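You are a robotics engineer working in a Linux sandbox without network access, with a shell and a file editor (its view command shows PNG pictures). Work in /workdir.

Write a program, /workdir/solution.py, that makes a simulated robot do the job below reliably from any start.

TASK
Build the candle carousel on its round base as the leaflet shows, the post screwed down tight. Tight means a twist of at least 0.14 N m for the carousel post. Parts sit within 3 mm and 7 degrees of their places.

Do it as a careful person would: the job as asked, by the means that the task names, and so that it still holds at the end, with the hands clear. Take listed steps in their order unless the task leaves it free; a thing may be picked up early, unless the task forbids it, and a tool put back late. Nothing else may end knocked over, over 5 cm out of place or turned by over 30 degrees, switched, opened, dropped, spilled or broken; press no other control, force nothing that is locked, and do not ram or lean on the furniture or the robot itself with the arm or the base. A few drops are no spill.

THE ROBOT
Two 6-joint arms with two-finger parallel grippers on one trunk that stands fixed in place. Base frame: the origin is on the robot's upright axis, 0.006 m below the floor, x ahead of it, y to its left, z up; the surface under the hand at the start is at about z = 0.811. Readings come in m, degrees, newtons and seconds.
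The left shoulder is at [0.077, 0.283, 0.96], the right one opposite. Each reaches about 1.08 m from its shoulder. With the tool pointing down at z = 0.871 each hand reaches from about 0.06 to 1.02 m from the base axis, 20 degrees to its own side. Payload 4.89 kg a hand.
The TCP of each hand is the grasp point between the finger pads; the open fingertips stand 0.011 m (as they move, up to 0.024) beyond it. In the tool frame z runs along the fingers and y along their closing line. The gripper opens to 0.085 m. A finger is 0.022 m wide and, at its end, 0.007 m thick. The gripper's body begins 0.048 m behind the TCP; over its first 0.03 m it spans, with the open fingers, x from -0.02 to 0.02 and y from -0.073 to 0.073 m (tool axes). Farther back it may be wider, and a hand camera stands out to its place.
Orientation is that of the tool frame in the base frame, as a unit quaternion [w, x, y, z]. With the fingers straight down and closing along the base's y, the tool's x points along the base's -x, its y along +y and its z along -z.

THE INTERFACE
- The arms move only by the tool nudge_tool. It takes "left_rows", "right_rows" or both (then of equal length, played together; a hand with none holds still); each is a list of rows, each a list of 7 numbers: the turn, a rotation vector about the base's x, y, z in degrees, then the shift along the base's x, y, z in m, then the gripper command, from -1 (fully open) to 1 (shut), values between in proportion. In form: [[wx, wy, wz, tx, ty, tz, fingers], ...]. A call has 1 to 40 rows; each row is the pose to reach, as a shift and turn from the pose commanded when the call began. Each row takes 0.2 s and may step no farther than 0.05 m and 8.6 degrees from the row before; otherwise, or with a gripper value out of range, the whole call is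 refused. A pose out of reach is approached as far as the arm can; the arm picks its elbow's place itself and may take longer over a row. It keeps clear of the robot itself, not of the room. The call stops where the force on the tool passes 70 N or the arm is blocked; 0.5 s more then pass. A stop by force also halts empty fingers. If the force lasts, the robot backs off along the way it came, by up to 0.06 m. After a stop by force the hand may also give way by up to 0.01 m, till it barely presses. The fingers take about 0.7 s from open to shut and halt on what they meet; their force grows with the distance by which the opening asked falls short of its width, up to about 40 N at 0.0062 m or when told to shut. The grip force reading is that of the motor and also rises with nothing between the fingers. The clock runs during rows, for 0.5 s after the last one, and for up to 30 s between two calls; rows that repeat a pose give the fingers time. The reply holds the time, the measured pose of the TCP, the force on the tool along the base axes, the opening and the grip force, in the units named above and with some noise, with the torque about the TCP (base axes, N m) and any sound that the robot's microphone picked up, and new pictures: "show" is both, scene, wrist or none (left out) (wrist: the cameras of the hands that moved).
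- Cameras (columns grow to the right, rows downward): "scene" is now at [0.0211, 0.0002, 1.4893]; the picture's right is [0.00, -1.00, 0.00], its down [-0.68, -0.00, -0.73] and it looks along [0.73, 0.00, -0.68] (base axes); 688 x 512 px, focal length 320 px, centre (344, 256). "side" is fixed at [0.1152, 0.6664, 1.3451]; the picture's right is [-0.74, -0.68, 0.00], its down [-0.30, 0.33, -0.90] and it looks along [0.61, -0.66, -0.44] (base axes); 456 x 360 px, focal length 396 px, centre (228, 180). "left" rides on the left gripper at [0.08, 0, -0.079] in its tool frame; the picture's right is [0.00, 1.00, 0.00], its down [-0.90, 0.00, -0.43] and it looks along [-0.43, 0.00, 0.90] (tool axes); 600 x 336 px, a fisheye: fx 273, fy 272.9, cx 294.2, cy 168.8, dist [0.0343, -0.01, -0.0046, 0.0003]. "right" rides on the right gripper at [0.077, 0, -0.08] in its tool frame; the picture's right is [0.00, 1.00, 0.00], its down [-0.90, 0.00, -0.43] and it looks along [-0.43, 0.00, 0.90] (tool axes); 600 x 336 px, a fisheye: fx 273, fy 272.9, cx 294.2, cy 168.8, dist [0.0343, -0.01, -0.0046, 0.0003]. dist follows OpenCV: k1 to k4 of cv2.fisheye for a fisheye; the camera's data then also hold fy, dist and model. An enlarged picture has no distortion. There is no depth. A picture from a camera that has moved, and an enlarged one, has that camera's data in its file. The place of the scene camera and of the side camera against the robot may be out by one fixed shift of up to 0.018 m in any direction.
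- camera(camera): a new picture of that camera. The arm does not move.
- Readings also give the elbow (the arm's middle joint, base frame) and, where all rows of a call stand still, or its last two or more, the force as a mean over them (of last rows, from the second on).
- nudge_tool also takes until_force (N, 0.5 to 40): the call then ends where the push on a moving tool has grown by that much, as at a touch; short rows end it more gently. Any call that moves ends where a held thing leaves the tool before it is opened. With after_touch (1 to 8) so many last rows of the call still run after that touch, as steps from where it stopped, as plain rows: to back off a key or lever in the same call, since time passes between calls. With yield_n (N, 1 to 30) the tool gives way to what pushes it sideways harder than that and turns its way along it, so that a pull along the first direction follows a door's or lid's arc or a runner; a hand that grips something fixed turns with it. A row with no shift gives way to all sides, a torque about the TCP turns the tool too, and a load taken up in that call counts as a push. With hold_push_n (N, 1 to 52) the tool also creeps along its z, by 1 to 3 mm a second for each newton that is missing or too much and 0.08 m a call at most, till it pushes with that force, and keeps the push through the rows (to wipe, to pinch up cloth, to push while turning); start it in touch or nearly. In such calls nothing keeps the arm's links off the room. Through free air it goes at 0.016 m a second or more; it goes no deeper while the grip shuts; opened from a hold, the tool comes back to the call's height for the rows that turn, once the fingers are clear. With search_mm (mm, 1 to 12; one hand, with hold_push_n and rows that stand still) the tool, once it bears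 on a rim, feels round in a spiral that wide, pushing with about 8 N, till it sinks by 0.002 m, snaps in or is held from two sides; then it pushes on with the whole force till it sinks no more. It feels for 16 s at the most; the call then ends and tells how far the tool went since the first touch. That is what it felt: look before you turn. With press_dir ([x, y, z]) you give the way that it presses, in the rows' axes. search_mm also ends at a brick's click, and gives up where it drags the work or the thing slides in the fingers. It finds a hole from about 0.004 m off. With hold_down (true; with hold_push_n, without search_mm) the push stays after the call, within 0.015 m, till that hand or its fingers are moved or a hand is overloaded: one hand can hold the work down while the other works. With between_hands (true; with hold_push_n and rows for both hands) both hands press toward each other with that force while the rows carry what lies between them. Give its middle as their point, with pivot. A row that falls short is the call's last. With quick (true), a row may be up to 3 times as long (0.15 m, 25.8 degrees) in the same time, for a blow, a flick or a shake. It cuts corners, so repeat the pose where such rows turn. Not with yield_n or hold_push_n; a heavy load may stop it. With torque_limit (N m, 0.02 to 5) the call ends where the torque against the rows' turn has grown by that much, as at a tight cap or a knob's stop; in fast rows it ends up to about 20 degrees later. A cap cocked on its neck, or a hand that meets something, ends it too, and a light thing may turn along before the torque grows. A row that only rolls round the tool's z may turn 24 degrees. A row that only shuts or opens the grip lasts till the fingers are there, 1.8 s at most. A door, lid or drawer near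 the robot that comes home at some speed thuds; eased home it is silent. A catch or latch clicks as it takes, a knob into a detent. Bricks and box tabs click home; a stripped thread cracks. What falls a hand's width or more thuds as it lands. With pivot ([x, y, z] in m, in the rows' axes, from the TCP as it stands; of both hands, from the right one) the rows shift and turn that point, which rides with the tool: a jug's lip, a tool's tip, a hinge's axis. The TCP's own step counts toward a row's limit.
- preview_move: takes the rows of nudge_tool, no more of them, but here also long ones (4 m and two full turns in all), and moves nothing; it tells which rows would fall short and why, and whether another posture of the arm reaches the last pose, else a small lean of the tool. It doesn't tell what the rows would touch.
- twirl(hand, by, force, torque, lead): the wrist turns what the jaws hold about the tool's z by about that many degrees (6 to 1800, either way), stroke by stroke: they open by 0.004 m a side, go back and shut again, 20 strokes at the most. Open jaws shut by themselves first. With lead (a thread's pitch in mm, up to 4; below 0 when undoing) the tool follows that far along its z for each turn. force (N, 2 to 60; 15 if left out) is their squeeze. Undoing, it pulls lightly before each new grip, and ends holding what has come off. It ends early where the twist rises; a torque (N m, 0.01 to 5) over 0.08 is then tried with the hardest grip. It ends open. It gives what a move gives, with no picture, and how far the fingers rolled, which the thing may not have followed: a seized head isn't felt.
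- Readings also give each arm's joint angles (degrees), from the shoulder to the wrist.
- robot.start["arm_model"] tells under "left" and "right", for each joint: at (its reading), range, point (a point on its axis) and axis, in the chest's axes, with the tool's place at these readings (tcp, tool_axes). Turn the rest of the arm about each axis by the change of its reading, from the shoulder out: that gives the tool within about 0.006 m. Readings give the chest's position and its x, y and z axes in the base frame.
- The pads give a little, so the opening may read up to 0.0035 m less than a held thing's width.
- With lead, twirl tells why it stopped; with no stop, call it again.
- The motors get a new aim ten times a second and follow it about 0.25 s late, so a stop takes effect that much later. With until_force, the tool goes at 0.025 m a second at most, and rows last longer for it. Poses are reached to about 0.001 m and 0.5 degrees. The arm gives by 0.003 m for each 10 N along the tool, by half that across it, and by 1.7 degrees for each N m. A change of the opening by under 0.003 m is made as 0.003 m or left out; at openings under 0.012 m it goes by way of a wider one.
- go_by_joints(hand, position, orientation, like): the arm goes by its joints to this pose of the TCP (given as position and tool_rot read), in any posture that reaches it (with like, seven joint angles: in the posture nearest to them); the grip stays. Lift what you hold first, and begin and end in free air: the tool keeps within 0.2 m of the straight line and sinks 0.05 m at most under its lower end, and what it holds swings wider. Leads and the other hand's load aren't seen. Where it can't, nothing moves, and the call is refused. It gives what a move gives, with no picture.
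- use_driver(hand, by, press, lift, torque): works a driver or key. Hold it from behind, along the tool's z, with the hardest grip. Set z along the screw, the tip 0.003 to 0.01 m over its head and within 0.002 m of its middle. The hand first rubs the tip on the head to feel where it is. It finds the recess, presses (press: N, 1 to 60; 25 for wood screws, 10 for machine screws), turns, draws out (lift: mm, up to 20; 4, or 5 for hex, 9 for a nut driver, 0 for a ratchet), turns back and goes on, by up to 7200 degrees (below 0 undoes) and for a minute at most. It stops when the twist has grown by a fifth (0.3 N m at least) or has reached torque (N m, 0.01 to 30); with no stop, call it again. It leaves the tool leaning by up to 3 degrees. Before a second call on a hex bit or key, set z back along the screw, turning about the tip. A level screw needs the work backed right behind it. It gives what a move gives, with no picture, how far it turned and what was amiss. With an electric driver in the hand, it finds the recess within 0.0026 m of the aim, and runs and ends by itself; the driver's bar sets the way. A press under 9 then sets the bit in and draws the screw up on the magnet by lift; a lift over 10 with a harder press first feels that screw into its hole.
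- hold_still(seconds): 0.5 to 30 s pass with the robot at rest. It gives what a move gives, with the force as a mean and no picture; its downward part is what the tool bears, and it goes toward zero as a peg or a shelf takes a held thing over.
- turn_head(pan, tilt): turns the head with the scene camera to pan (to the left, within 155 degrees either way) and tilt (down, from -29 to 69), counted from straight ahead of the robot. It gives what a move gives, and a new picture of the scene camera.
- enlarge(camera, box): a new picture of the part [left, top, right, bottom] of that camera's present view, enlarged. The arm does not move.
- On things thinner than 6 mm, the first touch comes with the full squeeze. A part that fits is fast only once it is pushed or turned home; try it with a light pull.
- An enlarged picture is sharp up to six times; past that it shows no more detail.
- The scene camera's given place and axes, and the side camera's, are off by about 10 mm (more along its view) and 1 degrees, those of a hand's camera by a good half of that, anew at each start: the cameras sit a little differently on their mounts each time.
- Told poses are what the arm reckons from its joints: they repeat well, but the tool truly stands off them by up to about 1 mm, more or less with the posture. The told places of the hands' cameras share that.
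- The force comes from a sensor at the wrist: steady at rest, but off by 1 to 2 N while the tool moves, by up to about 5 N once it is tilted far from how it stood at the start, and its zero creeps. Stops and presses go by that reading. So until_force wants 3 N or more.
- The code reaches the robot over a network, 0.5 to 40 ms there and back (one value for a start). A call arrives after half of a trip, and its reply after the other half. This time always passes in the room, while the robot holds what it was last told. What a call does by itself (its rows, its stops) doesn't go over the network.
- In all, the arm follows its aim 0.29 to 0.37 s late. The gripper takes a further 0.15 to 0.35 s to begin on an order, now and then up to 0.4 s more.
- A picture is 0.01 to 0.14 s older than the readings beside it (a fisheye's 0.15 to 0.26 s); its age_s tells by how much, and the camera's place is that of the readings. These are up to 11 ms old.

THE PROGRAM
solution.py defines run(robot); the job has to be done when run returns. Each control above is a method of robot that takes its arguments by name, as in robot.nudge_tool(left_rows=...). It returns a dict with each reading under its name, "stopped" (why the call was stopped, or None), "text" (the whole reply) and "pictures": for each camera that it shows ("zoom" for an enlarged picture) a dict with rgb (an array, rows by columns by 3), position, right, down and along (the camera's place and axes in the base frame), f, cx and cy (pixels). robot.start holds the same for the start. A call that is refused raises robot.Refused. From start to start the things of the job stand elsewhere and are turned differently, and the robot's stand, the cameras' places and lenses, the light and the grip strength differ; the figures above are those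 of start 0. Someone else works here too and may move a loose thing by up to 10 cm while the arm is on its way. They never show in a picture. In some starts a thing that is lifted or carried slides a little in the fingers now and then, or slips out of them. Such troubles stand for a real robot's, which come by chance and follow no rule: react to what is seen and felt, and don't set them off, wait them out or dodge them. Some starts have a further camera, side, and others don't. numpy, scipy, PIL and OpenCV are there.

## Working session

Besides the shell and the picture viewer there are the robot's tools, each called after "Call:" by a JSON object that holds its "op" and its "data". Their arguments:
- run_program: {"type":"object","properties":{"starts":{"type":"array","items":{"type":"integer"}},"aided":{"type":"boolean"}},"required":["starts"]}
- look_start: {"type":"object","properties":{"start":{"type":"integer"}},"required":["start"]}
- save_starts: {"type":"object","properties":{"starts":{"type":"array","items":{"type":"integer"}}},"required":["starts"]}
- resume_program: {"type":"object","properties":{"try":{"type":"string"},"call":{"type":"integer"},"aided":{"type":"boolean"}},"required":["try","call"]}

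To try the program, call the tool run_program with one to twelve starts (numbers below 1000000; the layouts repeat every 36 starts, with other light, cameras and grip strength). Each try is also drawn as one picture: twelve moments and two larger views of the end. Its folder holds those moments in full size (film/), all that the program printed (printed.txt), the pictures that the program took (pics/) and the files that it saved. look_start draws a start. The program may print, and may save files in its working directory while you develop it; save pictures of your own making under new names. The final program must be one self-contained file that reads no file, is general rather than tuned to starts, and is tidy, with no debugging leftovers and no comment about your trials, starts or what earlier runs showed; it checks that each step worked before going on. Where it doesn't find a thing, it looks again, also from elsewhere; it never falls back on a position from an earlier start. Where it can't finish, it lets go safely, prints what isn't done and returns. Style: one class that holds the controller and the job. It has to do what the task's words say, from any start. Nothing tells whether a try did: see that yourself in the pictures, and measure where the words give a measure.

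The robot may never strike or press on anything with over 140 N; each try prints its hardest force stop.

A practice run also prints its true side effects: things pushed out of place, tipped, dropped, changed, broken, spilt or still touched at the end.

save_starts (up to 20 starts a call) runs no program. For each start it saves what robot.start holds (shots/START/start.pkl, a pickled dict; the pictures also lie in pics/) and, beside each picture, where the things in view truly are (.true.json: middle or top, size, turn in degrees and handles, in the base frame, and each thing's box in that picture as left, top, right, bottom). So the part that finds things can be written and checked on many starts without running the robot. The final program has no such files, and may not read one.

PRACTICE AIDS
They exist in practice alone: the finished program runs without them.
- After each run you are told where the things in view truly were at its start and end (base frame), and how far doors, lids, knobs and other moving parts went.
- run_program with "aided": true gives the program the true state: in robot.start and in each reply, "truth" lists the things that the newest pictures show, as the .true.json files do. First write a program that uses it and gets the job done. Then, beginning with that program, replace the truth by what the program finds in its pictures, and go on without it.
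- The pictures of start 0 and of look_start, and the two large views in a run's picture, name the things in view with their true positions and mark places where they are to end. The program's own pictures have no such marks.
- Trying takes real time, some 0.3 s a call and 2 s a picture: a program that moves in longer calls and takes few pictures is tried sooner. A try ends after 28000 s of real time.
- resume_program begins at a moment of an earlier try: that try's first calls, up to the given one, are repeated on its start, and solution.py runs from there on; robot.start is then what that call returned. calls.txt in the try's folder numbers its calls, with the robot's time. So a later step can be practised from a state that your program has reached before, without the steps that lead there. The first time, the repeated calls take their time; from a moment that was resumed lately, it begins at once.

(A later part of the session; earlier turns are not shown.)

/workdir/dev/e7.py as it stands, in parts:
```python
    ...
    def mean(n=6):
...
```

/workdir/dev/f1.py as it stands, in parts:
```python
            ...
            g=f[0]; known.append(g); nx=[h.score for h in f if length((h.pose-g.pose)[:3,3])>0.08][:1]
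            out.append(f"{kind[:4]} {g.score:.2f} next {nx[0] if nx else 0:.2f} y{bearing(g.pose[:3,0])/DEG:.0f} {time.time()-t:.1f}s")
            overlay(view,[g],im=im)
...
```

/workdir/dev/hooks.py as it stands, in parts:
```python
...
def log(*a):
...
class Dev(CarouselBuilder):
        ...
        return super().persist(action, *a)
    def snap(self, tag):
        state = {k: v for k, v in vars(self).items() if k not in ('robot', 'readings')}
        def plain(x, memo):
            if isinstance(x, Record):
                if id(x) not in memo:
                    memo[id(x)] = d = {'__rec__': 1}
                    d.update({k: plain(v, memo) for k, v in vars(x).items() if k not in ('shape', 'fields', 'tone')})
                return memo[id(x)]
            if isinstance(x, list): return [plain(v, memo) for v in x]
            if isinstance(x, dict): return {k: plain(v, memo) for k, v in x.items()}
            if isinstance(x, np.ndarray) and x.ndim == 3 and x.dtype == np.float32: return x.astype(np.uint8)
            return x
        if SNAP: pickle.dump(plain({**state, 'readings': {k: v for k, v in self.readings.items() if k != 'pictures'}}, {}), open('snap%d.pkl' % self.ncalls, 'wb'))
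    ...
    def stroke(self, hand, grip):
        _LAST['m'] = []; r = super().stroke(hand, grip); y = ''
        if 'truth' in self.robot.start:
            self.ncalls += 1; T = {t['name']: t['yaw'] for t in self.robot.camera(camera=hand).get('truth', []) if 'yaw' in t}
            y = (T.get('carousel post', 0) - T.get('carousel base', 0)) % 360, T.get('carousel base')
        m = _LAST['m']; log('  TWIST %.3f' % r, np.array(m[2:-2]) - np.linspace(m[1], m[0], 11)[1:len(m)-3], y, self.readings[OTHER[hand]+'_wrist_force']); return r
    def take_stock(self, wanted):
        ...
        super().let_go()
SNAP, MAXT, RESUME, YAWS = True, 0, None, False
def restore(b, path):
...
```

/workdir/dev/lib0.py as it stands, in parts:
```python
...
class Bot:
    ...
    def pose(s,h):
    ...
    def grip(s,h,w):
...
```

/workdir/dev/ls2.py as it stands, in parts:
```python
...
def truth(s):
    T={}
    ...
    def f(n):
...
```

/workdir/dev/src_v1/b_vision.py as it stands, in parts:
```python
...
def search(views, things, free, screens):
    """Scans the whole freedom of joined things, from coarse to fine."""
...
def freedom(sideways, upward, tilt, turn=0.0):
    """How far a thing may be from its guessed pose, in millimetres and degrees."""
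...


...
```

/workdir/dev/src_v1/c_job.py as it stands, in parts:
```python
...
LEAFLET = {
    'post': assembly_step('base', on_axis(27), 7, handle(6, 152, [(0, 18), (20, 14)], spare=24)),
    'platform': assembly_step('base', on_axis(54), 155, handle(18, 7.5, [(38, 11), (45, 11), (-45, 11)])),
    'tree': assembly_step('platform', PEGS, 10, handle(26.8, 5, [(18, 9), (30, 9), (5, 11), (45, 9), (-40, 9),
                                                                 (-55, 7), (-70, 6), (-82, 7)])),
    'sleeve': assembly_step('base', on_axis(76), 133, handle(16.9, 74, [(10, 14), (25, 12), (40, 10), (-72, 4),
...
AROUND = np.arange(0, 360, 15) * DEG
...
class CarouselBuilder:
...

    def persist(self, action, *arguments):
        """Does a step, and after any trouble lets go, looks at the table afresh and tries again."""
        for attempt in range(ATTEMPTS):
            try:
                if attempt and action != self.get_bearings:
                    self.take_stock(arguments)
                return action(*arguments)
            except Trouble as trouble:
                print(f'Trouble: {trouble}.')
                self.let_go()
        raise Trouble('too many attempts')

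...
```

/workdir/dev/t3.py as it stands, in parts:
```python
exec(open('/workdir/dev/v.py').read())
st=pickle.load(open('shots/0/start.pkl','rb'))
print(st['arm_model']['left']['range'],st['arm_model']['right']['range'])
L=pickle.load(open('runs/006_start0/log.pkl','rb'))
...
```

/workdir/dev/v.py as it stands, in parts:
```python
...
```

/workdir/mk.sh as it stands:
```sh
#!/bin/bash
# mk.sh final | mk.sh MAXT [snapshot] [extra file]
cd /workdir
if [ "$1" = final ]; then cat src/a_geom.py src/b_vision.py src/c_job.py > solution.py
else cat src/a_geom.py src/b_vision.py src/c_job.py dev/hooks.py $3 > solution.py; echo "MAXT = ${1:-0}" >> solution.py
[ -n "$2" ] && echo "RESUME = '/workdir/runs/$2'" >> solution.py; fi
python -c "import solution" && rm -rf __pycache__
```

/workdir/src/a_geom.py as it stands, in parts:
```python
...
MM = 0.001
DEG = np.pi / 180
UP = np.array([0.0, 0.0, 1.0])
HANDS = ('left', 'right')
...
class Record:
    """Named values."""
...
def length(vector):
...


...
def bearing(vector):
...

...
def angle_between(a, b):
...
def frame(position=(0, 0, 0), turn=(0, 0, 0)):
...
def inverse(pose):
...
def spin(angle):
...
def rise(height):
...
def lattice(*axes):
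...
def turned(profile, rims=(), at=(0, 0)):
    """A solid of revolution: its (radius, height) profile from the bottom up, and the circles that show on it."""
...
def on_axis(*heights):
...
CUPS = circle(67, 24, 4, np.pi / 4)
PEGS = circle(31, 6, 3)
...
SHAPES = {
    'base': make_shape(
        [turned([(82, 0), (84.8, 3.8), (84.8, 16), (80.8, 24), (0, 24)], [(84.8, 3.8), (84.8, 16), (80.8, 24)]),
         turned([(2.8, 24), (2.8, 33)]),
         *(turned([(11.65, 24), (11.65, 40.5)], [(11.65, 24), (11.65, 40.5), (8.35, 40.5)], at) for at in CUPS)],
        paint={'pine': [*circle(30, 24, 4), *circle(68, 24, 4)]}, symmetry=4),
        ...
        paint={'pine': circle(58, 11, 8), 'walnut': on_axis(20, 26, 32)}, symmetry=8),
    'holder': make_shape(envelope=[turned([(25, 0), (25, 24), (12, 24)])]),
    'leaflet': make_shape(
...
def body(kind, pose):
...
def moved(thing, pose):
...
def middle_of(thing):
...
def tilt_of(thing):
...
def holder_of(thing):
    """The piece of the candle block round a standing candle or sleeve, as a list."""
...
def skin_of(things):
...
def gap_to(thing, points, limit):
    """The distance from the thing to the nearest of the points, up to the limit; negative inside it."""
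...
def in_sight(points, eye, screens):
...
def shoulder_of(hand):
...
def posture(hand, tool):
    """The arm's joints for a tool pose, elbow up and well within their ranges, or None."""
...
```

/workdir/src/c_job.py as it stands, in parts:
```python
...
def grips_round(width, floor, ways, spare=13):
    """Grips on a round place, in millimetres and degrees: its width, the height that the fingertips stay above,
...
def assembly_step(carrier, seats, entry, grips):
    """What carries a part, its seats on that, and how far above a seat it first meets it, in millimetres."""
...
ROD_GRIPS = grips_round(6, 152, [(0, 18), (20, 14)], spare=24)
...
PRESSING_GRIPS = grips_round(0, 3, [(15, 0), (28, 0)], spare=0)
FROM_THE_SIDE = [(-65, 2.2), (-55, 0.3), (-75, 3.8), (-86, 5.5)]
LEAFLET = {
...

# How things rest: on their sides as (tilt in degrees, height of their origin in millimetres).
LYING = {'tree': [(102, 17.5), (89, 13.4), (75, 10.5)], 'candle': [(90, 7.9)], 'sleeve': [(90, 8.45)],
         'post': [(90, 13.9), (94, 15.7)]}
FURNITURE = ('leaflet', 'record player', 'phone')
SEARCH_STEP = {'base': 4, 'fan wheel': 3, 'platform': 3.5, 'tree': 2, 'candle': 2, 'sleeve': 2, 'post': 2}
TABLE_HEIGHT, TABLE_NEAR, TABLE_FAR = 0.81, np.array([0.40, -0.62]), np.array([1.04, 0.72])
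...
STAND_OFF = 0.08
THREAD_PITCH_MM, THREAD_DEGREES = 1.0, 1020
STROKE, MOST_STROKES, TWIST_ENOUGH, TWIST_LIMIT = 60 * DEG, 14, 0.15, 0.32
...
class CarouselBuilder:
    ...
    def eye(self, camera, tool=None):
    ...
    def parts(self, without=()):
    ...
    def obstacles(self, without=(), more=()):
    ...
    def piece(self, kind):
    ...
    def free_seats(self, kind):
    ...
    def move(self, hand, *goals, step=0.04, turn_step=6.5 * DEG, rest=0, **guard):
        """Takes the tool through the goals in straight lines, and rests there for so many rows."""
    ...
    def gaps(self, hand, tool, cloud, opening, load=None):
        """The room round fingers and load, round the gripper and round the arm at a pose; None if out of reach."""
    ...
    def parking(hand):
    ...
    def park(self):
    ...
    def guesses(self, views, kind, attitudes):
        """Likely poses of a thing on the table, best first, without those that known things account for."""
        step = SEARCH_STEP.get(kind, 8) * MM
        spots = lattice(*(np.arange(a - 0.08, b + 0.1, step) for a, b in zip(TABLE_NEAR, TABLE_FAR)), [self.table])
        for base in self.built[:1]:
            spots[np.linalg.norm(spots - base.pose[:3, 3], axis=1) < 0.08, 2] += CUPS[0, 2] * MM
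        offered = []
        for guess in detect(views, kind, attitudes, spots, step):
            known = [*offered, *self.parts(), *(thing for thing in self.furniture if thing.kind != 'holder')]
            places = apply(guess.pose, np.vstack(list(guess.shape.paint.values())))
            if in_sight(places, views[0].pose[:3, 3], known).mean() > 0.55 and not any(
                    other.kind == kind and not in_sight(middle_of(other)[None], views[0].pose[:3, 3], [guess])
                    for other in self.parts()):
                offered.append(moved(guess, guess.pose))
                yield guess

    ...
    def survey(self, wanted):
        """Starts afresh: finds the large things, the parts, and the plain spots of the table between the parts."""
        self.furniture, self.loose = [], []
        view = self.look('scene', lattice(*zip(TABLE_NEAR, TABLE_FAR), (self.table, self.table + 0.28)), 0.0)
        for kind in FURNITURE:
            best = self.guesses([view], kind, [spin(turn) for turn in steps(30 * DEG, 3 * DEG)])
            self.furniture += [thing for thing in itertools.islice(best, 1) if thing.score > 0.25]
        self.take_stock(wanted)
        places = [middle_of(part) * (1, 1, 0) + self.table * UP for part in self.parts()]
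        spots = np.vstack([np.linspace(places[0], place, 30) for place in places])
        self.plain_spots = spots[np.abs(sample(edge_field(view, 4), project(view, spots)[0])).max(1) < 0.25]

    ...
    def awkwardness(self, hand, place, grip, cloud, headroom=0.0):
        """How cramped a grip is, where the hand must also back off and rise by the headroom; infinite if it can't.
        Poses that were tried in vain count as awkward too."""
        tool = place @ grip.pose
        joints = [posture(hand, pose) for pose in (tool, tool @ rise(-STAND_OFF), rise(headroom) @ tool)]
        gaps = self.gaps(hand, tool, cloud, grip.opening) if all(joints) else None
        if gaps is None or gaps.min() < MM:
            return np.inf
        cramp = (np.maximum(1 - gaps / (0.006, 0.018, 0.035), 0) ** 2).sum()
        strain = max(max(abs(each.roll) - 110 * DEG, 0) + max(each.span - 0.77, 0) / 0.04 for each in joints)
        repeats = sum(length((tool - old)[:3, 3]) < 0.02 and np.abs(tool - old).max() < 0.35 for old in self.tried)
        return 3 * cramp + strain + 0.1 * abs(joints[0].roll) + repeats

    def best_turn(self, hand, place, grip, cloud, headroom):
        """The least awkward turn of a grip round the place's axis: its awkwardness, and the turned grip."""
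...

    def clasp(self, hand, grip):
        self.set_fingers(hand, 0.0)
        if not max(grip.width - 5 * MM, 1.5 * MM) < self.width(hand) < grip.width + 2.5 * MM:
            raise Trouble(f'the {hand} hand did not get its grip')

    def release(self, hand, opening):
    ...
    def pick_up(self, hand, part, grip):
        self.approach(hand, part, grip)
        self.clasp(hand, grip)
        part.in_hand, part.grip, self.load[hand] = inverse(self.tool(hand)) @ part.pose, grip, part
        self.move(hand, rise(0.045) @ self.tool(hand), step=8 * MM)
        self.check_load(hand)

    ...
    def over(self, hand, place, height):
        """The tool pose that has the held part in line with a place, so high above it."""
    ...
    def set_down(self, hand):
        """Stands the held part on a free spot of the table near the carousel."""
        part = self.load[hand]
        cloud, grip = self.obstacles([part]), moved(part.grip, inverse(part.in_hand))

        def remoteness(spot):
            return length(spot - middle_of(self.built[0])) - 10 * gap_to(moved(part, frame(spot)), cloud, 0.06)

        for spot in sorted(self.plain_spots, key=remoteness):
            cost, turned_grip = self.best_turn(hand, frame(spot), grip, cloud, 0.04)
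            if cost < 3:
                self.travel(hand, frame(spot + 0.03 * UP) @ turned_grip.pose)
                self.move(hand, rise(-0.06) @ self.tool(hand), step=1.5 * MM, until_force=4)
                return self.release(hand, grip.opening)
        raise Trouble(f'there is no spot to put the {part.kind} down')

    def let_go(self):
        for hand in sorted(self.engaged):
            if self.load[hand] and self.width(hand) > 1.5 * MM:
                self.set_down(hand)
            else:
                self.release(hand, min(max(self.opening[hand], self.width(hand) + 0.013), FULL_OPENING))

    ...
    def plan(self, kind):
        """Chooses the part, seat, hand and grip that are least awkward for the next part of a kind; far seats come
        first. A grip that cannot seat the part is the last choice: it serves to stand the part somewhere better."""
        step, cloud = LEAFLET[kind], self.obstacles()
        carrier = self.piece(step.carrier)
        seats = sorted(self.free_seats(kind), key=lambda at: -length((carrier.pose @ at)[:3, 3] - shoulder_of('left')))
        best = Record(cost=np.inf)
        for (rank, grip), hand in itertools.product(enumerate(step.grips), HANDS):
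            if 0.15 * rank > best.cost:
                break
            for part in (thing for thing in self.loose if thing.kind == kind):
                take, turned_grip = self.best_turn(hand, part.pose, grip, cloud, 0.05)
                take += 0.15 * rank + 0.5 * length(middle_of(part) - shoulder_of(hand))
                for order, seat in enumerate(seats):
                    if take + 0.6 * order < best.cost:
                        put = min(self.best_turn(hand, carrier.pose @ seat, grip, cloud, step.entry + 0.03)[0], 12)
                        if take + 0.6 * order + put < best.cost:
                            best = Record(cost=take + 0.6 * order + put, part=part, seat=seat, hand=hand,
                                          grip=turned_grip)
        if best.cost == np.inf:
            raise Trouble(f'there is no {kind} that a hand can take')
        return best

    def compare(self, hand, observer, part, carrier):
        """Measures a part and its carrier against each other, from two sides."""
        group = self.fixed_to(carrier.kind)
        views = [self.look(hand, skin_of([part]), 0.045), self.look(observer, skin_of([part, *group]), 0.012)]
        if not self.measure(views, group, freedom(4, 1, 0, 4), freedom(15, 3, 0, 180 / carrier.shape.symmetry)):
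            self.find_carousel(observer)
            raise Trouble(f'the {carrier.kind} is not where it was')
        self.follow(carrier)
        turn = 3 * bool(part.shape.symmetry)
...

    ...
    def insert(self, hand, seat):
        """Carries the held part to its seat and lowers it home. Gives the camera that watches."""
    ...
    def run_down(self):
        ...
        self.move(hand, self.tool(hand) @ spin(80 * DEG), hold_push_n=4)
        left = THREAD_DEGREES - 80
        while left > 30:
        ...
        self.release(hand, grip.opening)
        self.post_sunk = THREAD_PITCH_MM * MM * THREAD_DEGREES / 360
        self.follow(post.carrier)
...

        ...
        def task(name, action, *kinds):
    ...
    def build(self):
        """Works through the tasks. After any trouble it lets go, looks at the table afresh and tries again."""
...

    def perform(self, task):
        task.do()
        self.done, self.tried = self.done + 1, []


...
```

```bash
cd /workdir && cat > dev/ed.py <<'E'
class F:
    def __init__(s,p): s.p='/workdir/'+p; s.s=open(s.p).read()
    def rep(s,a,b,cnt=1):
        assert s.s.count(a)==cnt,(a,s.s.count(a)); s.s=s.s.replace(a,b); return s
    def btw(s,a,b,new):
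        i=s.s.index(a); j=s.s.index(b,i); s.s=s.s[:i]+new+s.s[j:]; return s
    def __enter__(s): return s
    def __exit__(s,t,*a):
        if t is None: open(s.p,'w').write(s.s)
E
python - <<'E'
exec(open('dev/ed.py').read())
with F('src/c_job.py') as f:
    f.rep(''' > 0.55 and not any(
                    other.kind == kind and not in_sight(middle_of(other)[None], views[0].pose[:3, 3], [guess])
                    for other in self.parts()):''',' > 0.55:')
    f.btw('            if cost < 3:\n','    def let_go(','''            tool = frame(spot + 0.03 * UP) @ turned_grip.pose
            if cost < 3 and self.best_route(hand, tool)[1] > 0:
                self.travel(hand, tool)
                break
        self.move(hand, rise(self.table - part.pose[2, 3] - 0.02) @ self.tool(hand), step=1.5 * MM, until_force=4)
        self.release(hand, grip.opening)

''')
    f.rep('"""Stands the held part on a free spot of the table near the carousel."""','"""Stands the held part on a free spot of the table near the carousel, or else on what is under it."""')
    f.rep('THREAD_PITCH_MM, THREAD_DEGREES = 1.0, 1020','THREAD_PITCH_MM, THREAD_TURNS = 1.0, 3')
    f.rep('left = THREAD_DEGREES - 80','left = 360 * THREAD_TURNS - 80 - STROKE / DEG')
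    f.rep('THREAD_PITCH_MM * MM * THREAD_DEGREES / 360','THREAD_TURNS * THREAD_PITCH_MM * MM')
with F('dev/hooks.py') as f:
    f.btw('    def persist(','    def snap(','''    def perform(self, task):
        self.snap(''); log('STEP', self.done, task.name)
        return super().perform(task)
''')
    f.btw('    def clasp(','    def compare(','''    def clasp(self, hand, grip):
        try: super().clasp(hand, grip)
        finally: log('  clasp', hand, 'w %.1f of %.1f' % (self.width(hand)*1000, grip.width*1000), self.readings[hand+'_gripper_force'], self.readings[hand+'_wrist_force'])
''')
    f.rep("m = _LAST['m']; log('  TWIST %.3f' % r, np.array(m[2:-2]) - np.linspace(m[1], m[0], 11)[1:len(m)-3], y,","log('  TWIST', r, y,")
    f.btw('    def let_go(','SNAP, MAXT','''_print = print
def print(*a, **k):
    _print(*a, **k)
    if not k and str(a[0]).startswith('Trouble'):
        b = _B[0]; log('TROUBLE', *a); b.troubles = getattr(b, 'troubles', 0) + 1
        b.robot.camera(camera='scene'); b.ncalls += 1; b.snap('trouble')
        if b.troubles > MAXT: raise SystemError('too many troubles')
''')
E
cat > dev/dry.py <<'E'
"""dry run of the planner with perfect perception"""
import sys,time,pickle
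sys.path.insert(0,'/workdir/dev')
exec(''.join(open('/workdir/src/'+f).read() for f in ('a_geom.py','b_vision.py','c_job.py')))
from ls2 import truth
np.set_printoptions(precision=2,suppress=True,linewidth=200)
NAMES={'carousel base':'base','carousel platform':'platform','toy fir tree':'tree','carousel sleeve':'sleeve','carousel fan wheel':'fan wheel','short red candle':'candle','carousel post':'post'}
class Rob:
    Refused=KeyError
class Dry(CarouselBuilder):
    def __init__(s,n,lay=None):
        r=Rob(); r.start=dict(pickle.load(open(f'/workdir/shots/{n}/start.pkl','rb'))); super().__init__(r); s.T={h:s.parking(h) for h in HANDS}; s.W=dict(s.opening); s.out=[]; s.minroom=1
        T=truth(n); s.table=[t for t in T if 'fan' in t['name']][0]['foot_top_z'][0]; rng=np.random.default_rng(n)
        for t in T:
            if t['name'] in NAMES:
                k=NAMES[t['name']]; b=body(k,frame(t['centre'])@spin(t['yaw']*DEG)@frame(turn=(0,t['tilt']*DEG,0))@rise(-t['size'][2]/2))
                (s.built if k=='base' else s.loose).append(b)
        c=sorted([p.pose[:3,3] for p in s.loose if p.kind=='candle'],key=lambda p:p[1]); yaw=bearing(c[-1]-c[0])-np.pi/2
        rack=frame((*np.mean(c,0)[:2],s.table))@spin(yaw)
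        for p in s.loose: s.furniture+=holder_of(p)
        L=[t for t in T if 'leaflet' in t['name']]
        s.furniture+=[body('leaflet',frame((*L[0]['centre'][:2],s.table))@spin((L[0]['yaw']+90)*DEG)@frame((-.096,0,0)) if L else rack@frame((-.10,-.445,0))),body('record player',rack@frame((-.31,.235,0))),body('phone',rack@frame((-.07,-.86,0)))]
        places = [middle_of(part) * (1, 1, 0) + s.table * UP for part in s.parts()]
        s.plain_spots = np.vstack([np.linspace(places[0], place, 30) for place in places]); s.done=1; s.lay=lay; s.rng=rng
    def tool(s,h): return s.T[h] if hasattr(s,'T') else super().tool(h)
    def width(s,h): return s.W[h]
    def play(s,h,poses,**k):
        for p in poses:
            if posture(h,p) is None: s.out.append('UNREACH'); break
        if poses: s.T[h]=poses[-1]
        s.W[h]=s.opening[h] or s.W[h]*bool(s.load[h])
        if s.load[h]: s.load[h].pose=s.T[h]@s.load[h].in_hand
        s.readings['stopped']=None
        return True
    def clasp(s,h,g): s.opening[h]=0; s.W[h]=g.width
    def call(s,c,**k): return {'stopped':'x'}
    def find_carousel(s,c): return True
    def find_again(s,h,p): return True
    def compare(s,h,o,*a):
        if o=='scene' and s.out[-1]!='SCENE': s.out.append('SCENE')
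    def lower(s,h,place,entry): s.move(h,s.over(h,place,0)); return 0
    def stroke(s,h,g): return np.ones(3)
    def inspect(s): s.park()
    def take_stock(s,w): s.park()
    def travel(s,h,g):
        s.last=1; super().travel(h,g)
        if s.last<0.004: s.out.append('room%.0f'%(s.last*1000))
    def best_route(s,h,g):
        r=super().best_route(h,g); s.last=r[1]; return r
    def set_down(s,h):
        p=s.load[h]; super().set_down(h); p.pose=rise(.02)@p.pose; s.out.append('SETDOWN%s'%(p.pose[:2,3]-s.built[0].pose[:2,3]))
    def perform(s,task):
        if s.lay and task.name.startswith('fit '+s.lay):
            k=task.kinds[0]; s.lay=None; p=[p for p in s.loose if p.kind==k][0]; a=middle_of(p); b=middle_of(s.built[0]); tilt,hgt=LYING[k][0]; cloud=s.obstacles([p])
            while 1:
                q=a+(b-a)*s.rng.random()+s.rng.normal(0,.03,3); p.pose=frame((*q[:2],s.table))@spin(s.rng.random()*7)@frame(hgt*MM*UP,(0,tilt*DEG,0))
                if gap_to(p,cloud,.05)>.002 and length((middle_of(p)-b)[:2])>.09: break
        super().perform(task)
    def plan(s,k):
        p=super().plan(k); s.out.append('%s%s%.0f:%.1f'%(k[:2],p.hand[0].upper(),angle_between(-p.grip.pose[:3,2],UP)/DEG,p.cost)); return p
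def one(a):
    global print
    n,lay=a; d=Dry(n,lay); pr=print; print=lambda *a:d.out.append('\n     '+' '.join(a)[:60]) if 'built' not in a[0] and '\n     '+' '.join(a)[:60] not in d.out else 0
    t=time.time(); d.build(); print=pr
    out=[o for o in d.out if not(':' in o and o[0]!='\n' and float(o.split(':')[1])<3)]
    return f'{n} {time.time()-t:.0f}s '+' '.join(out)
if __name__=='__main__':
    import multiprocessing as mp
    lay=sys.argv[1] if sys.argv[1]!='-' else None
    with mp.Pool(2) as P:
        for r in P.imap(one,[(int(n),lay) for n in sys.argv[2:] or range(36)]): print(r,flush=True)
E
./mk.sh 3 && OMP_NUM_THREADS=1 timeout 570 python dev/dry.py -
```

```text
0 17s 
1 18s trL18:4.2
2 18s 
3 22s 
4 17s 
5 15s 
6 15s 
7 19s 
8 17s 
9 16s 
10 19s 
11 17s 
12 18s 
13 12s 
     Trouble: there is no tree that a hand can take. 
     Not done: fit tree 3 of 3; fit sleeve 1 of 1; fit candle 1 o
14 10s 
     Trouble: there is no tree that a hand can take. 
     Not done: fit tree 3 of 3; fit sleeve 1 of 1; fit candle 1 o
15 17s trL30:3.5
16 15s caL55:5.6 SCENE
17 16s 
18 17s 
19 11s trL82:14.8 
     Trouble: the tree cannot be seated as it is held. SETDOWN[0.05 0.18] 
     Trouble: there is no tree that a hand can take. 
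     Not done: fit tree 3 of 3; fit sleeve 1 of 1; fit candle 1 o
20 16s 
21 18s 
22 17s 
23 19s 
24 18s 
25 16s 
26 19s 
27 16s 
28 16s 
29 4s 
     Trouble: there is no platform that a hand can take. 
     Not done: fit platform 1 of 1; fit tree 1 of 3; fit tree 2 o
30 15s 
31 19s 
32 18s 
33 18s 
34 17s 
35 16s 
```

```bash
cd /workdir && cat > dev/d2.py <<'E'
import sys; sys.argv=['']; __name__='x'
exec(open('/workdir/dev/dry.py').read())
for n,kind in ((13,'tree'),(14,'tree'),(19,'tree'),(29,'platform')):
    d=Dry(n); pr=print; print=lambda *a:0; d.build(); print=pr; d.tried=[]
    cloud=d.obstacles(); print(n,'base',d.built[0].pose[:3,3])
    for p in d.loose:
        if p.kind!=kind: continue
        print('  ',p.pose[:3,3]*1000,p.pose[:3,2],[(o.kind,round(gap_to(o,skin_of([p]),.1)*1000)) for o in d.parts([p])+d.furniture if gap_to(o,skin_of([p]),.1)<.05])
        for g in LEAFLET[kind].grips:
            G=[d.gaps(h,p.pose@spin(t+bearing(p.pose[2,:3]))@g.pose,cloud,g.opening) for t in AROUND for h in HANDS]; G=[x for x in G if x is not None]
            print('     ',round(angle_between(-g.pose[:3,2],UP)/DEG),max(G,key=min)*1000 if G else None,end='')
        print()
E
python dev/d2.py; python - <<E
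import cv2,numpy as np,pickle
a=cv2.imread('shots/29/pics/000_scene.png')[150:400,250:600]
ims=[cv2.resize(a,None,fx=1.6,fy=1.6)]
for s in (13,14):
    L=pickle.load(open(f'runs/007_start{s}/log.pkl','rb')); ims.append(L[1]['pic']['rgb'][100:500,288:,::-1])
cv2.imwrite('dev/a.png',np.hstack(ims))
E
```

```text
13 base [0.55 0.16 0.81]
   [506.07 262.93 822.23] [ 0.93 -0.16  0.33] [('base', 7)]
      18 [-9.02 -4.39  6.5 ]      30 [-8.12  0.45 38.  ]      5 [ -6.21 -13.03  -8.98]      45 [-3.66 -2.84 38.  ]      40 [-3.66 -5.57 38.  ]      55 [-3.32 13.7  38.  ]      45 [-2.82 -1.48 38.  ]      70 [-1.5  16.85 38.  ]      82 [-3.07 16.01 38.  ]
14 base [0.6  0.01 0.8 ]
   [772.05 124.73 817.24] [-0.07  0.98 -0.21] [('sleeve', 37), ('candle', 45), ('holder', 21), ('holder', 28)]
      18 [ -23.09 -132.54 -210.71]      30 [-11.09 -30.97 -44.78]      5 None      45 [ -6.66 -12.78 -15.22]      40 [ -6.53 -38.06 -32.81]      55 [ -4.24 -10.89  18.21]      45 [ -3.32 -23.63 -12.94]      70 [-2.85 -1.81 33.78]      82 [-2.08  0.8  38.  ]
19 base [0.58 0.14 0.81]
   [630.79 324.01 812.  ] [ 0.91  0.37 -0.21] []
      18 [-15.27 -51.   -53.2 ]      30 [-16.63 -28.88 -29.75]      5 None      45 [-17.38  -1.78   8.08]      40 [-23.77 -55.3  -13.09]      55 [-21.48 -18.96  18.6 ]      45 [-20.56 -40.87 -14.94]      70 [-13.4  14.5  38. ]      82 [-12.59  19.26  38.  ]
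29 base [ 0.59 -0.04  0.81]
   [ 629. -441.  808.] [0. 0. 1.] [('leaflet', -7)]
      38 [ 0.04  7.12 38.  ]      45 [ 0.16 10.67 38.  ]      45 [ 0.04 -0.9  38.  ]
```

View /workdir/dev/a.png

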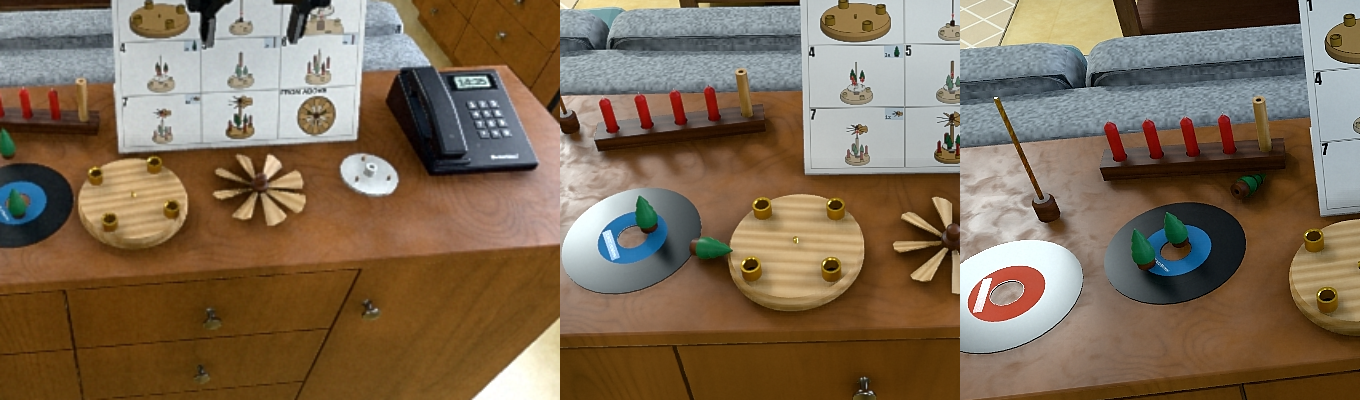

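```bash
cd /workdir && python - <<'E'
import pickle,sys
sys.path.insert(0,'dev')
from ls2 import truth
print([j['range'] for j in pickle.load(open('shots/0/start.pkl','rb'))['arm_model']['left']['joints']] if 'joints' in pickle.load(open('shots/0/start.pkl','rb'))['arm_model']['left'] else pickle.load(open('shots/0/start.pkl','rb'))['arm_model']['left'])
print([t for s in range(36) for t in truth(s) if 'block' in t['name']][0])
exec(open('dev/ed.py').read())
with F('src/c_job.py') as f:
    f.btw("FROM_THE_SIDE =","# How things rest","""SLIM_FROM_THE_SIDE = [(-65, 2.2), (-55, 0.3), (55, 0.3), (65, 2.2), (-75, 3.8), (-86, 5.5), (86, 5.5)]
STOUT_FROM_THE_SIDE = [(-55, 5), (-45, 4), (55, 5), (-68, 6), (66, 6), (-82, 7), (-100, 7), (100, 7)]
LEAFLET = {
    'post': assembly_step('base', on_axis(27), 7, ROD_GRIPS + grips_round(27.8, 2, STOUT_FROM_THE_SIDE, spare=9)),
    'platform': assembly_step('base', on_axis(54), 155, grips_round(18, 7.5, [(38, 11), (45, 11), (-45, 11)])),
    'tree': assembly_step('platform', PEGS, 10, grips_round(26.8, 5, [(18, 9), (30, 9), (5, 11), (45, 9), (-40, 9)])
                          + grips_round(26.8, 5, STOUT_FROM_THE_SIDE, spare=9)),
    'sleeve': assembly_step('base', on_axis(76), 133, grips_round(16.9, 74, [(10, 14), (25, 12), (40, 10)])
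                            + grips_round(16.9, 60, SLIM_FROM_THE_SIDE, spare=9)),
    'candle': assembly_step('base', CUPS, 16.5, grips_round(15.8, 46, [(15, 12), (28, 11), (0, 12), (42, 9)])
                            + grips_round(15.8, 46, SLIM_FROM_THE_SIDE, spare=9)),
    'fan wheel': assembly_step('base', on_axis(193), 16, grips_round(17.8, 23.2, [(0, 7), (15, 6), (30, 4)], spare=20)),
}

""")
    f.btw("    def set_down(","    def let_go(",'''    def resting_poses(self, hand):
        """Tool poses that put the held part on a free spot near the carousel: upright, or else as it was taken."""
        part = self.load[hand]
        cloud = self.obstacles([part])

        def remoteness(spot):
            return length(spot - middle_of(self.built[0])) - 10 * gap_to(moved(part, frame(spot)), cloud, 0.07)

        for attitude in (np.eye(4), part.attitude):
            for spot in sorted(self.plain_spots, key=remoteness)[:40:2]:
                held = moved(part.grip, attitude @ inverse(part.in_hand))
                cost, grip = self.best_turn(hand, frame(spot + 2 * MM * UP), held, cloud, 0.04)
                if cost < 4:
                    yield frame(spot) @ grip.pose

    def set_down(self, hand):
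        """Lowers the held part onto a free spot of the table, or else onto what is under it, and lets go."""
        part = self.load[hand]
        for tool in self.resting_poses(hand):
            if self.best_route(hand, rise(0.03) @ tool)[1] > 0:
                self.travel(hand, rise(0.03) @ tool)
                break
        self.move(hand, rise(self.table - part.pose[2, 3] - 0.02) @ self.tool(hand), step=1.5 * MM, until_force=4)
        self.release(hand, part.grip.opening)

''')
    f.rep('''        self.move(hand, rise(0.045) @ self.tool(hand), step=8 * MM)
''','''        part.attitude = frame(-np.r_[middle_of(part)[:2], skin_of([part])[:, 2].min()]) @ part.pose
        self.move(hand, rise(0.045) @ self.tool(hand), step=8 * MM)
''')
with F('dev/dry.py') as f:
    f.rep("p.pose=rise(.02)@p.pose;","p.pose=rise(s.table-skin_of([p])[:,2].min())@p.pose;")
    f.rep("'SETDOWN%s'%(p.pose[:2,3]-s.built[0].pose[:2,3])","'SETDOWN%s t%.0f'%(p.pose[:2,3]-s.built[0].pose[:2,3],tilt_of(p)/DEG)")
    f.rep("rack@frame((-.10,-.445,0))","rack@frame((-.085,-.43,0))")
E
export OMP_NUM_THREADS=1; python dev/dry.py - 3 13 14 19 29 33; python dev/dry.py tree 0 2 4 6 8 10 12 16 18 20 22 24 25 26;  python dev/dry.py candle 0 2 4 6 8 10 12 16 18 20 22 24 25 26
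```

```text
{'at': [-7.1, 16.87, 0.0, 82.49, 99.27, 90.0, -7.08], 'range': [[-170.0, 170.0], [-95.0, 112.0], [0.0, 0.0], [2.0, 164.0], [-66.0, 273.0], [-170.0, 170.0], [-175.0, 175.0]], 'point': [[0.06, 0.42, 0.0], [0.0771, 0.2831, 0.0], [0.0771, 0.2831, 0.0], [0.1832, 0.4283, 0.4067], [0.5671, 0.4761, 0.343], [0.5828, 0.3501, 0.343], [0.6819, 0.3624, 0.2429]], 'axis': [[0.0, 0.0, -1.0], [-0.1236, 0.9923, 0.0], [0.0, 0.0, 0.0], [-0.1236, 0.9923, 0.0], [0.1236, -0.9923, 0.0], [0.9923, 0.1236, -0.0014], [0.0014, 0.0003, 1.0]], 'slides': [False, False, False, False, False, False, False], 'tcp': [0.6817, 0.3624, 0.1008], 'tool_axes': [[-1.0, -0.0003, 0.0014], [-0.0003, 1.0, -0.0003], [-0.0014, -0.0003, -1.0]]}
{'name': 'candle block', 'centre': [0.824, 0.388, 0.826], 'size': [0.25, 0.04, 0.024], 'yaw': -74.0, 'tilt': 0, 'foot_top_z': [0.814, 0.838], 'box': [250, 232, 315, 249]}
3 24s 
13 14s 
     Trouble: there is no tree that a hand can take. 
     Not done: fit tree 3 of 3; fit sleeve 1 of 1; fit candle 1 o
14 11s 
     Trouble: there is no tree that a hand can take. 
     Not done: fit tree 3 of 3; fit sleeve 1 of 1; fit candle 1 o
19 16s 
29 21s room3 trL30:3.0 room3
33 19s 
0 18s 
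2 21s trR68:6.7
4 12s 
     Trouble: there is no tree that a hand can take. 
     Not done: fit tree 3 of 3; fit sleeve 1 of 1; fit candle 1 o
6 16s trL100:14.3 
     Trouble: the tree cannot be seated as it is held. SETDOWN[0.05 0.15] t102 trL100:14.3 SETDOWN[0.05 0.14] t102 trL100:14.4 SETDOWN[0.05 0.17] t102 trL100:14.4 SETDOWN[0.06 0.12] t102 trL55:14.1 SETDOWN[0.06 0.12] t102 trL100:14.4 SETDOWN[0.06 0.18] t102 trL100:14.4 SETDOWN[0.08 0.12] t102 
     Not done: fit tree 3 of 3; fit sleeve 1 of 1; fit candle 1 o
8 11s 
     Trouble: there is no tree that a hand can take. 
     Not done: fit tree 3 of 3; fit sleeve 1 of 1; fit candle 1 o
10 23s trL100:15.6 
     Trouble: the tree cannot be seated as it is held. SETDOWN[0.12 0.14] t102
12 18s 
16 18s trL100:14.4 
     Trouble: the tree cannot be seated as it is held. SETDOWN[0.13 0.14] t102 caL55:4.1 SCENE
18 17s 
20 17s 
22 20s trR68:4.4
24 19s 
25 21s trL100:14.3 
     Trouble: the tree cannot be seated as it is held. SETDOWN[0.07 0.14] t102 trL100:14.3 SETDOWN[0.07 0.15] t102 trL100:14.4 SETDOWN[0.07 0.12] t102 trL100:14.4 SETDOWN[0.08 0.16] t102 trL100:14.4 SETDOWN[0.08 0.11] t102
26 12s 
     Trouble: there is no tree that a hand can take. 
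     Not done: fit tree 3 of 3; fit sleeve 1 of 1; fit candle 1 o
0 18s 
     Trouble: there is no candle that a hand can take. 
     Not done: fit candle 4 of 4; fit fan wheel 1 of 1; check the
2 21s caR55:6.6
4 23s caL86:19.6 
     Trouble: the candle cannot be seated as it is held. SETDOWN[0.1  0.08] t90 caL65:3.9
6 24s trR30:3.1 caL86:16.7 
     Trouble: the candle cannot be seated as it is held. SETDOWN[0.18 0.05] t90 caL75:5.1 
     Trouble: the left hand has no free way. 
     Not done: fit fan wheel 1 of 1; check the carousel
8 20s caL86:15.2 
     Trouble: the candle cannot be seated as it is held. SETDOWN[0.06 0.12] t90 caL65:3.3
10 21s caL55:3.5
12 19s caL75:3.2
16 24s caL86:15.4 
     Trouble: the candle cannot be seated as it is held. SETDOWN[0.05 0.14] t90 caL86:15.2 SETDOWN[0.06 0.12] t90 caL86:15.3 SETDOWN[0.06 0.16] t90 caL86:15.3 SETDOWN[0.07 0.11] t90 caL86:15.3 SETDOWN[0.08 0.17] t90 caL86:15.2 SETDOWN[0.13 0.12] t90 caL55:5.0 SCENE
18 18s caL55:3.1
20 17s caL75:3.9
22 22s caL65:3.8
24 25s 
     Trouble: there is no candle that a hand can take. 
     Not done: fit candle 4 of 4; fit fan wheel 1 of 1; check the
25 17s caL65:4.4
26 20s caL65:4.0
```

```bash
cd /workdir && python - <<'E'
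exec(open('dev/ed.py').read())
with F('src/c_job.py') as f:
    f.btw("        tool = place @ grip.pose\n        joints","        cramp =",'''        tool = place @ grip.pose
        poses, gaps = (tool, tool @ rise(-STAND_OFF), rise(headroom) @ tool), np.full(3, np.inf)
        joints = [posture(hand, pose) for pose in poses]
        if not all(joints):
            return np.inf
        for pose in poses[:2]:
            gaps = np.minimum(gaps, self.gaps(hand, pose, cloud, grip.opening))
            if gaps.min() < MM:
                return np.inf
''')
    f.btw('''        """Chooses the part, seat, hand''','''        if best.cost == np.inf:''','''        """Chooses the part, seat, hand and grip that are least awkward; lying parts and far seats come first.
        A grip that cannot seat the part is the last choice: it serves to put the part down somewhere better."""
        step, cloud = LEAFLET[kind], self.obstacles()
        carrier = self.piece(step.carrier)
        seats = sorted(self.free_seats(kind), key=lambda at: -length((carrier.pose @ at)[:3, 3] - shoulder_of('left')))
        parts = sorted((thing for thing in self.loose if thing.kind == kind), key=tilt_of, reverse=True)
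        best = Record(cost=np.inf)

        @functools.cache
        def seating(hand, rank, order):
            grip = step.grips[rank]
            cost = self.best_turn(hand, carrier.pose @ seats[order], grip, cloud, step.entry + 0.03)[0]
            return min(cost + 0.6 * order, 20 + 10 * grip.pose[2, 2])

        for part, (rank, grip), hand in itertools.product(parts, enumerate(step.grips), HANDS):
            cost = 0.15 * rank + 0.5 * length(middle_of(part) - shoulder_of(hand)) - 2 * tilt_of(part)
            if cost < best.cost:
                taking, turned_grip = self.best_turn(hand, part.pose, grip, cloud, 0.05)
                for order, seat in enumerate(seats):
                    if cost + taking + 0.6 * order < best.cost and cost + taking + seating(hand, rank, order) < best.cost:
                        best = Record(cost=cost + taking + seating(hand, rank, order), part=part, seat=seat, hand=hand,
                                      grip=turned_grip)
''')
with F('src/a_geom.py') as f:
    f.rep("turned([(25, 0), (25, 24), (12, 24)])","turned([(23, 0), (23, 24), (12, 24)])")
E
export OMP_NUM_THREADS=1; python dev/dry.py - 1 3 13 14 15 16; python dev/dry.py tree 2 6 10 16 25;  python dev/dry.py candle 4 6 8 16; python dev/dry.py sleeve 0 2 4 6 8 16; python dev/dry.py post 0 2 4 6 8 16
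```

```text
1 16s 
     Trouble: there is no tree that a hand can take. 
     Not done: fit tree 3 of 3; fit sleeve 1 of 1; fit candle 1 o
3 21s 
13 16s 
     Trouble: there is no tree that a hand can take. 
     Not done: fit tree 3 of 3; fit sleeve 1 of 1; fit candle 1 o
14 12s 
     Trouble: there is no tree that a hand can take. 
     Not done: fit tree 3 of 3; fit sleeve 1 of 1; fit candle 1 o
15 17s trL30:3.5
16 15s caL55:4.1 SCENE
2 21s trR68:3.1
6 14s trR30:3.1
10 22s trL100:21.8 
     Trouble: the tree cannot be seated as it is held. SETDOWN[0.12 0.14] t102
16 17s trL100:20.6 
     Trouble: the tree cannot be seated as it is held. SETDOWN[0.13 0.14] t102 caL55:4.1 SCENE
25 20s trL100:20.5 
     Trouble: the tree cannot be seated as it is held. SETDOWN[0.07 0.14] t102 trL100:20.5 SETDOWN[0.07 0.15] t102 trL100:20.5 SETDOWN[0.07 0.12] t102 trL82:18.4 SETDOWN[0.13 0.14] t102
4 22s caL86:23.8 
     Trouble: the candle cannot be seated as it is held. SETDOWN[0.1  0.08] t90
6 18s trR30:3.1 caL86:20.8 
     Trouble: the candle cannot be seated as it is held. SETDOWN[0.18 0.05] t90 caL75:4.0 room4
8 18s caL86:19.4 
     Trouble: the candle cannot be seated as it is held. SETDOWN[0.06 0.12] t90
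16 19s caL86:19.6 
     Trouble: the candle cannot be seated as it is held. SETDOWN[0.05 0.14] t90 caL86:19.4 SETDOWN[0.06 0.12] t90 caL75:19.0 SETDOWN[0.08 0.15] t0
0 17s 
2 19s 
4 19s slR86:20.9 
     Trouble: the sleeve cannot be seated as it is held. SETDOWN[ 0.08 -0.13] t90
6 11s trR30:3.1 
     Trouble: there is no sleeve that a hand can take. 
     Not done: fit sleeve 1 of 1; fit candle 1 of 4; fit candle 2
8 10s 
     Trouble: there is no sleeve that a hand can take. 
     Not done: fit sleeve 1 of 1; fit candle 1 of 4; fit candle 2
16 9s 
     Trouble: there is no sleeve that a hand can take. 
     Not done: fit sleeve 1 of 1; fit candle 1 of 4; fit candle 2
0 20s poL66:15.2 
     Trouble: the post cannot be seated as it is held. SETDOWN[0.11 0.23] t90 room4 trL30:3.1
2 18s 
4 17s 
6 15s trL30:3.0
8 16s 
16 15s caL55:4.1 SCENE
```

```bash
cd /workdir && python - <<'E'
exec(open('dev/ed.py').read())
with F('src/c_job.py') as f:
    f.rep("""    'tree': assembly_step('platform', PEGS, 10, grips_round(26.8, 5, [(18, 9), (30, 9), (5, 11), (45, 9), (-40, 9)])
""","""    'tree': assembly_step('platform', PEGS, 10,
                          grips_round(26.8, 5, [(18, 9), (30, 9), (5, 11), (45, 9), (-40, 9), (-20, 9)])
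""")
    f.rep("""            self.furniture += [thing for thing in itertools.islice(best, 1) if thing.score > 0.25]
""","""            for thing in (thing for thing in itertools.islice(best, 1) if thing.score > 0.25):
                search([view], [thing], freedom(14, 0, 0, 4), ())
                self.furniture.append(thing)
""")
with F('dev/dry.py') as f:
    f.rep("rack@frame((-.085,-.43,0))","rack@frame((-.095,-.45,0))")
with F('dev/f1.py') as f:
    f.rep("g=f[0];","g=f[0]; p0=g.pose; search([view],[g],freedom(14,0,0,4),()); out.append(str(np.round((g.pose-p0)[:2,3]*1000))); c=sorted([t['centre'] for t in truth(s) if 'red candle' in t['name']],key=lambda p:p[1]); c=np.array(c); R=inverse(frame(c.mean(0))@spin(bearing(c[-1]-c[0])-np.pi/2))@g.pose; out.append(str(np.round([*R[:2,3]*1000,bearing(R[:3,0])/DEG])));")
    f.rep(''' next {nx[0] if nx else 0:.2f} y{bearing(g.pose[:3,0])/DEG:.0f} {time.time()-t:.1f}s''','')
E
python dev/f1.py; python dev/dry.py - 1; ./mk.sh 4
```

```text
2 | [ 1. -5.] | [ -62. -430.    3.] | leaf 0.75 | [ 3. -2.] | [ -439. -1071.     3.] | reco 0.24 | [3. 5.] | [-160.  402.   -9.] | phon 0.57
3 | [-3. -4.] | [-136. -422.    5.] | leaf 0.69 | [-1.  3.] | [-364.  262.    3.] | reco 0.64 | [-2.  4.] | [-103. -811.    3.] | phon 0.49
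6 | [ 0. -5.] | [-137. -434.    1.] | leaf 0.83 | [-2. -2.] | [-354.  279.    1.] | reco 0.62 | [ 7. 10.] | [-121. -823.   -0.] | phon 0.57
13 | [2. 2.] | [-131. -424.  -10.] | leaf 0.73 | [-5. -1.] | [-657. -961.   -9.] | reco 0.26 | [-1. -0.] | [-157. -756.  -32.] | phon 0.35
14 | [-1. -1.] | [ -97. -405.    2.] | leaf 0.73 | [13.  3.] | [-317.  319.    1.] | reco 0.59 | [0. 9.] | [ -56. -797.    2.] | phon 0.52
16 | [21. -1.] | [ -84. -442.   -3.] | leaf 0.49 | [ 3. -5.] | [ -674. -1012.    -3.] | reco 0.27 | [ 7. 11.] | [-135. -858.   -5.] | phon 0.62
19 | [-5.  0.] | [-164. -448.   -0.] | leaf 0.85 | [4. 0.] | [-341.  309.   -1.] | reco 0.73 | [2. 2.] | [-152. -787.   -1.] | phon 0.60
33 | [-2.  2.] | [-149. -355.   -1.] | leaf 0.85 | [-1.  3.] | [-534. -929.    3.] | reco 0.27 | [-2.  3.] | [-167.  506.  -10.] | phon 0.58
1 17s trL18:4.2
```

```bash
cd /workdir && python - <<'E'
exec(open('dev/ed.py').read())
with F('src/c_job.py') as f:
    f.rep("""        step = SEARCH_STEP.get(kind, 8) * MM
        spots = lattice(*(np.arange(a - 0.08, b + 0.1, step) for a, b in zip(TABLE_NEAR, TABLE_FAR)), [self.table])
""","""        step, beyond = (8 * MM, 0.3) if kind in FURNITURE else (SEARCH_STEP[kind] * MM, 0.08)
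        spots = lattice(*map(np.arange, TABLE_NEAR - 0.08, TABLE_FAR + beyond, (step, step)), [self.table])
""")
    f.rep("(self.table, self.table + 0.28)), 0.0)","(self.table, self.table + 0.2)), 0.1)")
with F('dev/f1.py') as f:
    f.rep("b + 0.1","b + 0.3")
E
python dev/f1.py; ./mk.sh 4
```

```text
2 | [ 1. -5.] | [ -62. -430.    3.] | leaf 0.75 | [-1.  3.] | [-325.  267.    4.] | reco 0.76 | [0. 4.] | [ -41. -844.    3.] | phon 0.63
3 | [-3. -4.] | [-136. -422.    5.] | leaf 0.69 | [-1.  3.] | [-364.  262.    3.] | reco 0.64 | [-2.  4.] | [-103. -811.    3.] | phon 0.49
6 | [ 0. -5.] | [-137. -434.    1.] | leaf 0.83 | [-2. -2.] | [-354.  279.    1.] | reco 0.62 | [ 7. 10.] | [-121. -823.   -0.] | phon 0.57
13 | [2. 2.] | [-131. -424.  -10.] | leaf 0.73 | [ 2. -2.] | [-218.  369.   -8.] | reco 0.75 | [ 3. -1.] | [-193. -781.  -16.] | phon 0.59
14 | [-1. -1.] | [ -97. -405.    2.] | leaf 0.73 | [13.  3.] | [-317.  319.    1.] | reco 0.59 | [0. 9.] | [ -56. -797.    2.] | phon 0.52
16 | [21. -1.] | [ -84. -442.   -3.] | leaf 0.49 | [2. 3.] | [-276.  301.   -3.] | reco 0.68 | [ 7. 11.] | [-135. -858.   -5.] | phon 0.62
19 | [-5.  0.] | [-164. -448.   -0.] | leaf 0.85 | [4. 0.] | [-341.  309.   -1.] | reco 0.72 | [ 3. -3.] | [275. 594.  -3.] | phon 0.61
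33 | [-2.  2.] | [-149. -355.   -1.] | leaf 0.85 | [-3. -2.] | [-333.  362.    0.] | reco 0.62 | [ 5. -3.] | [-108. -758.   -5.] | phon 0.52
```

```bash
cd /workdir && python - <<'E'
exec(open('dev/ed.py').read())
with F('src/c_job.py') as f:
    f.rep("""        step, beyond = (8 * MM, 0.3) if kind in FURNITURE else (SEARCH_STEP[kind] * MM, 0.08)
        spots = lattice(*map(np.arange, TABLE_NEAR - 0.08, TABLE_FAR + beyond, (step, step)), [self.table])
""","""        step, far = SEARCH_STEP.get(kind, 8) * MM, TABLE_FAR + SHAPES[kind].middle[:2]
        spots = lattice(*(np.arange(a - 0.08, b + 0.08, step) for a, b in zip(TABLE_NEAR, far)), [self.table])
""")
E
./mk.sh 4
```

```text
(no output)
```

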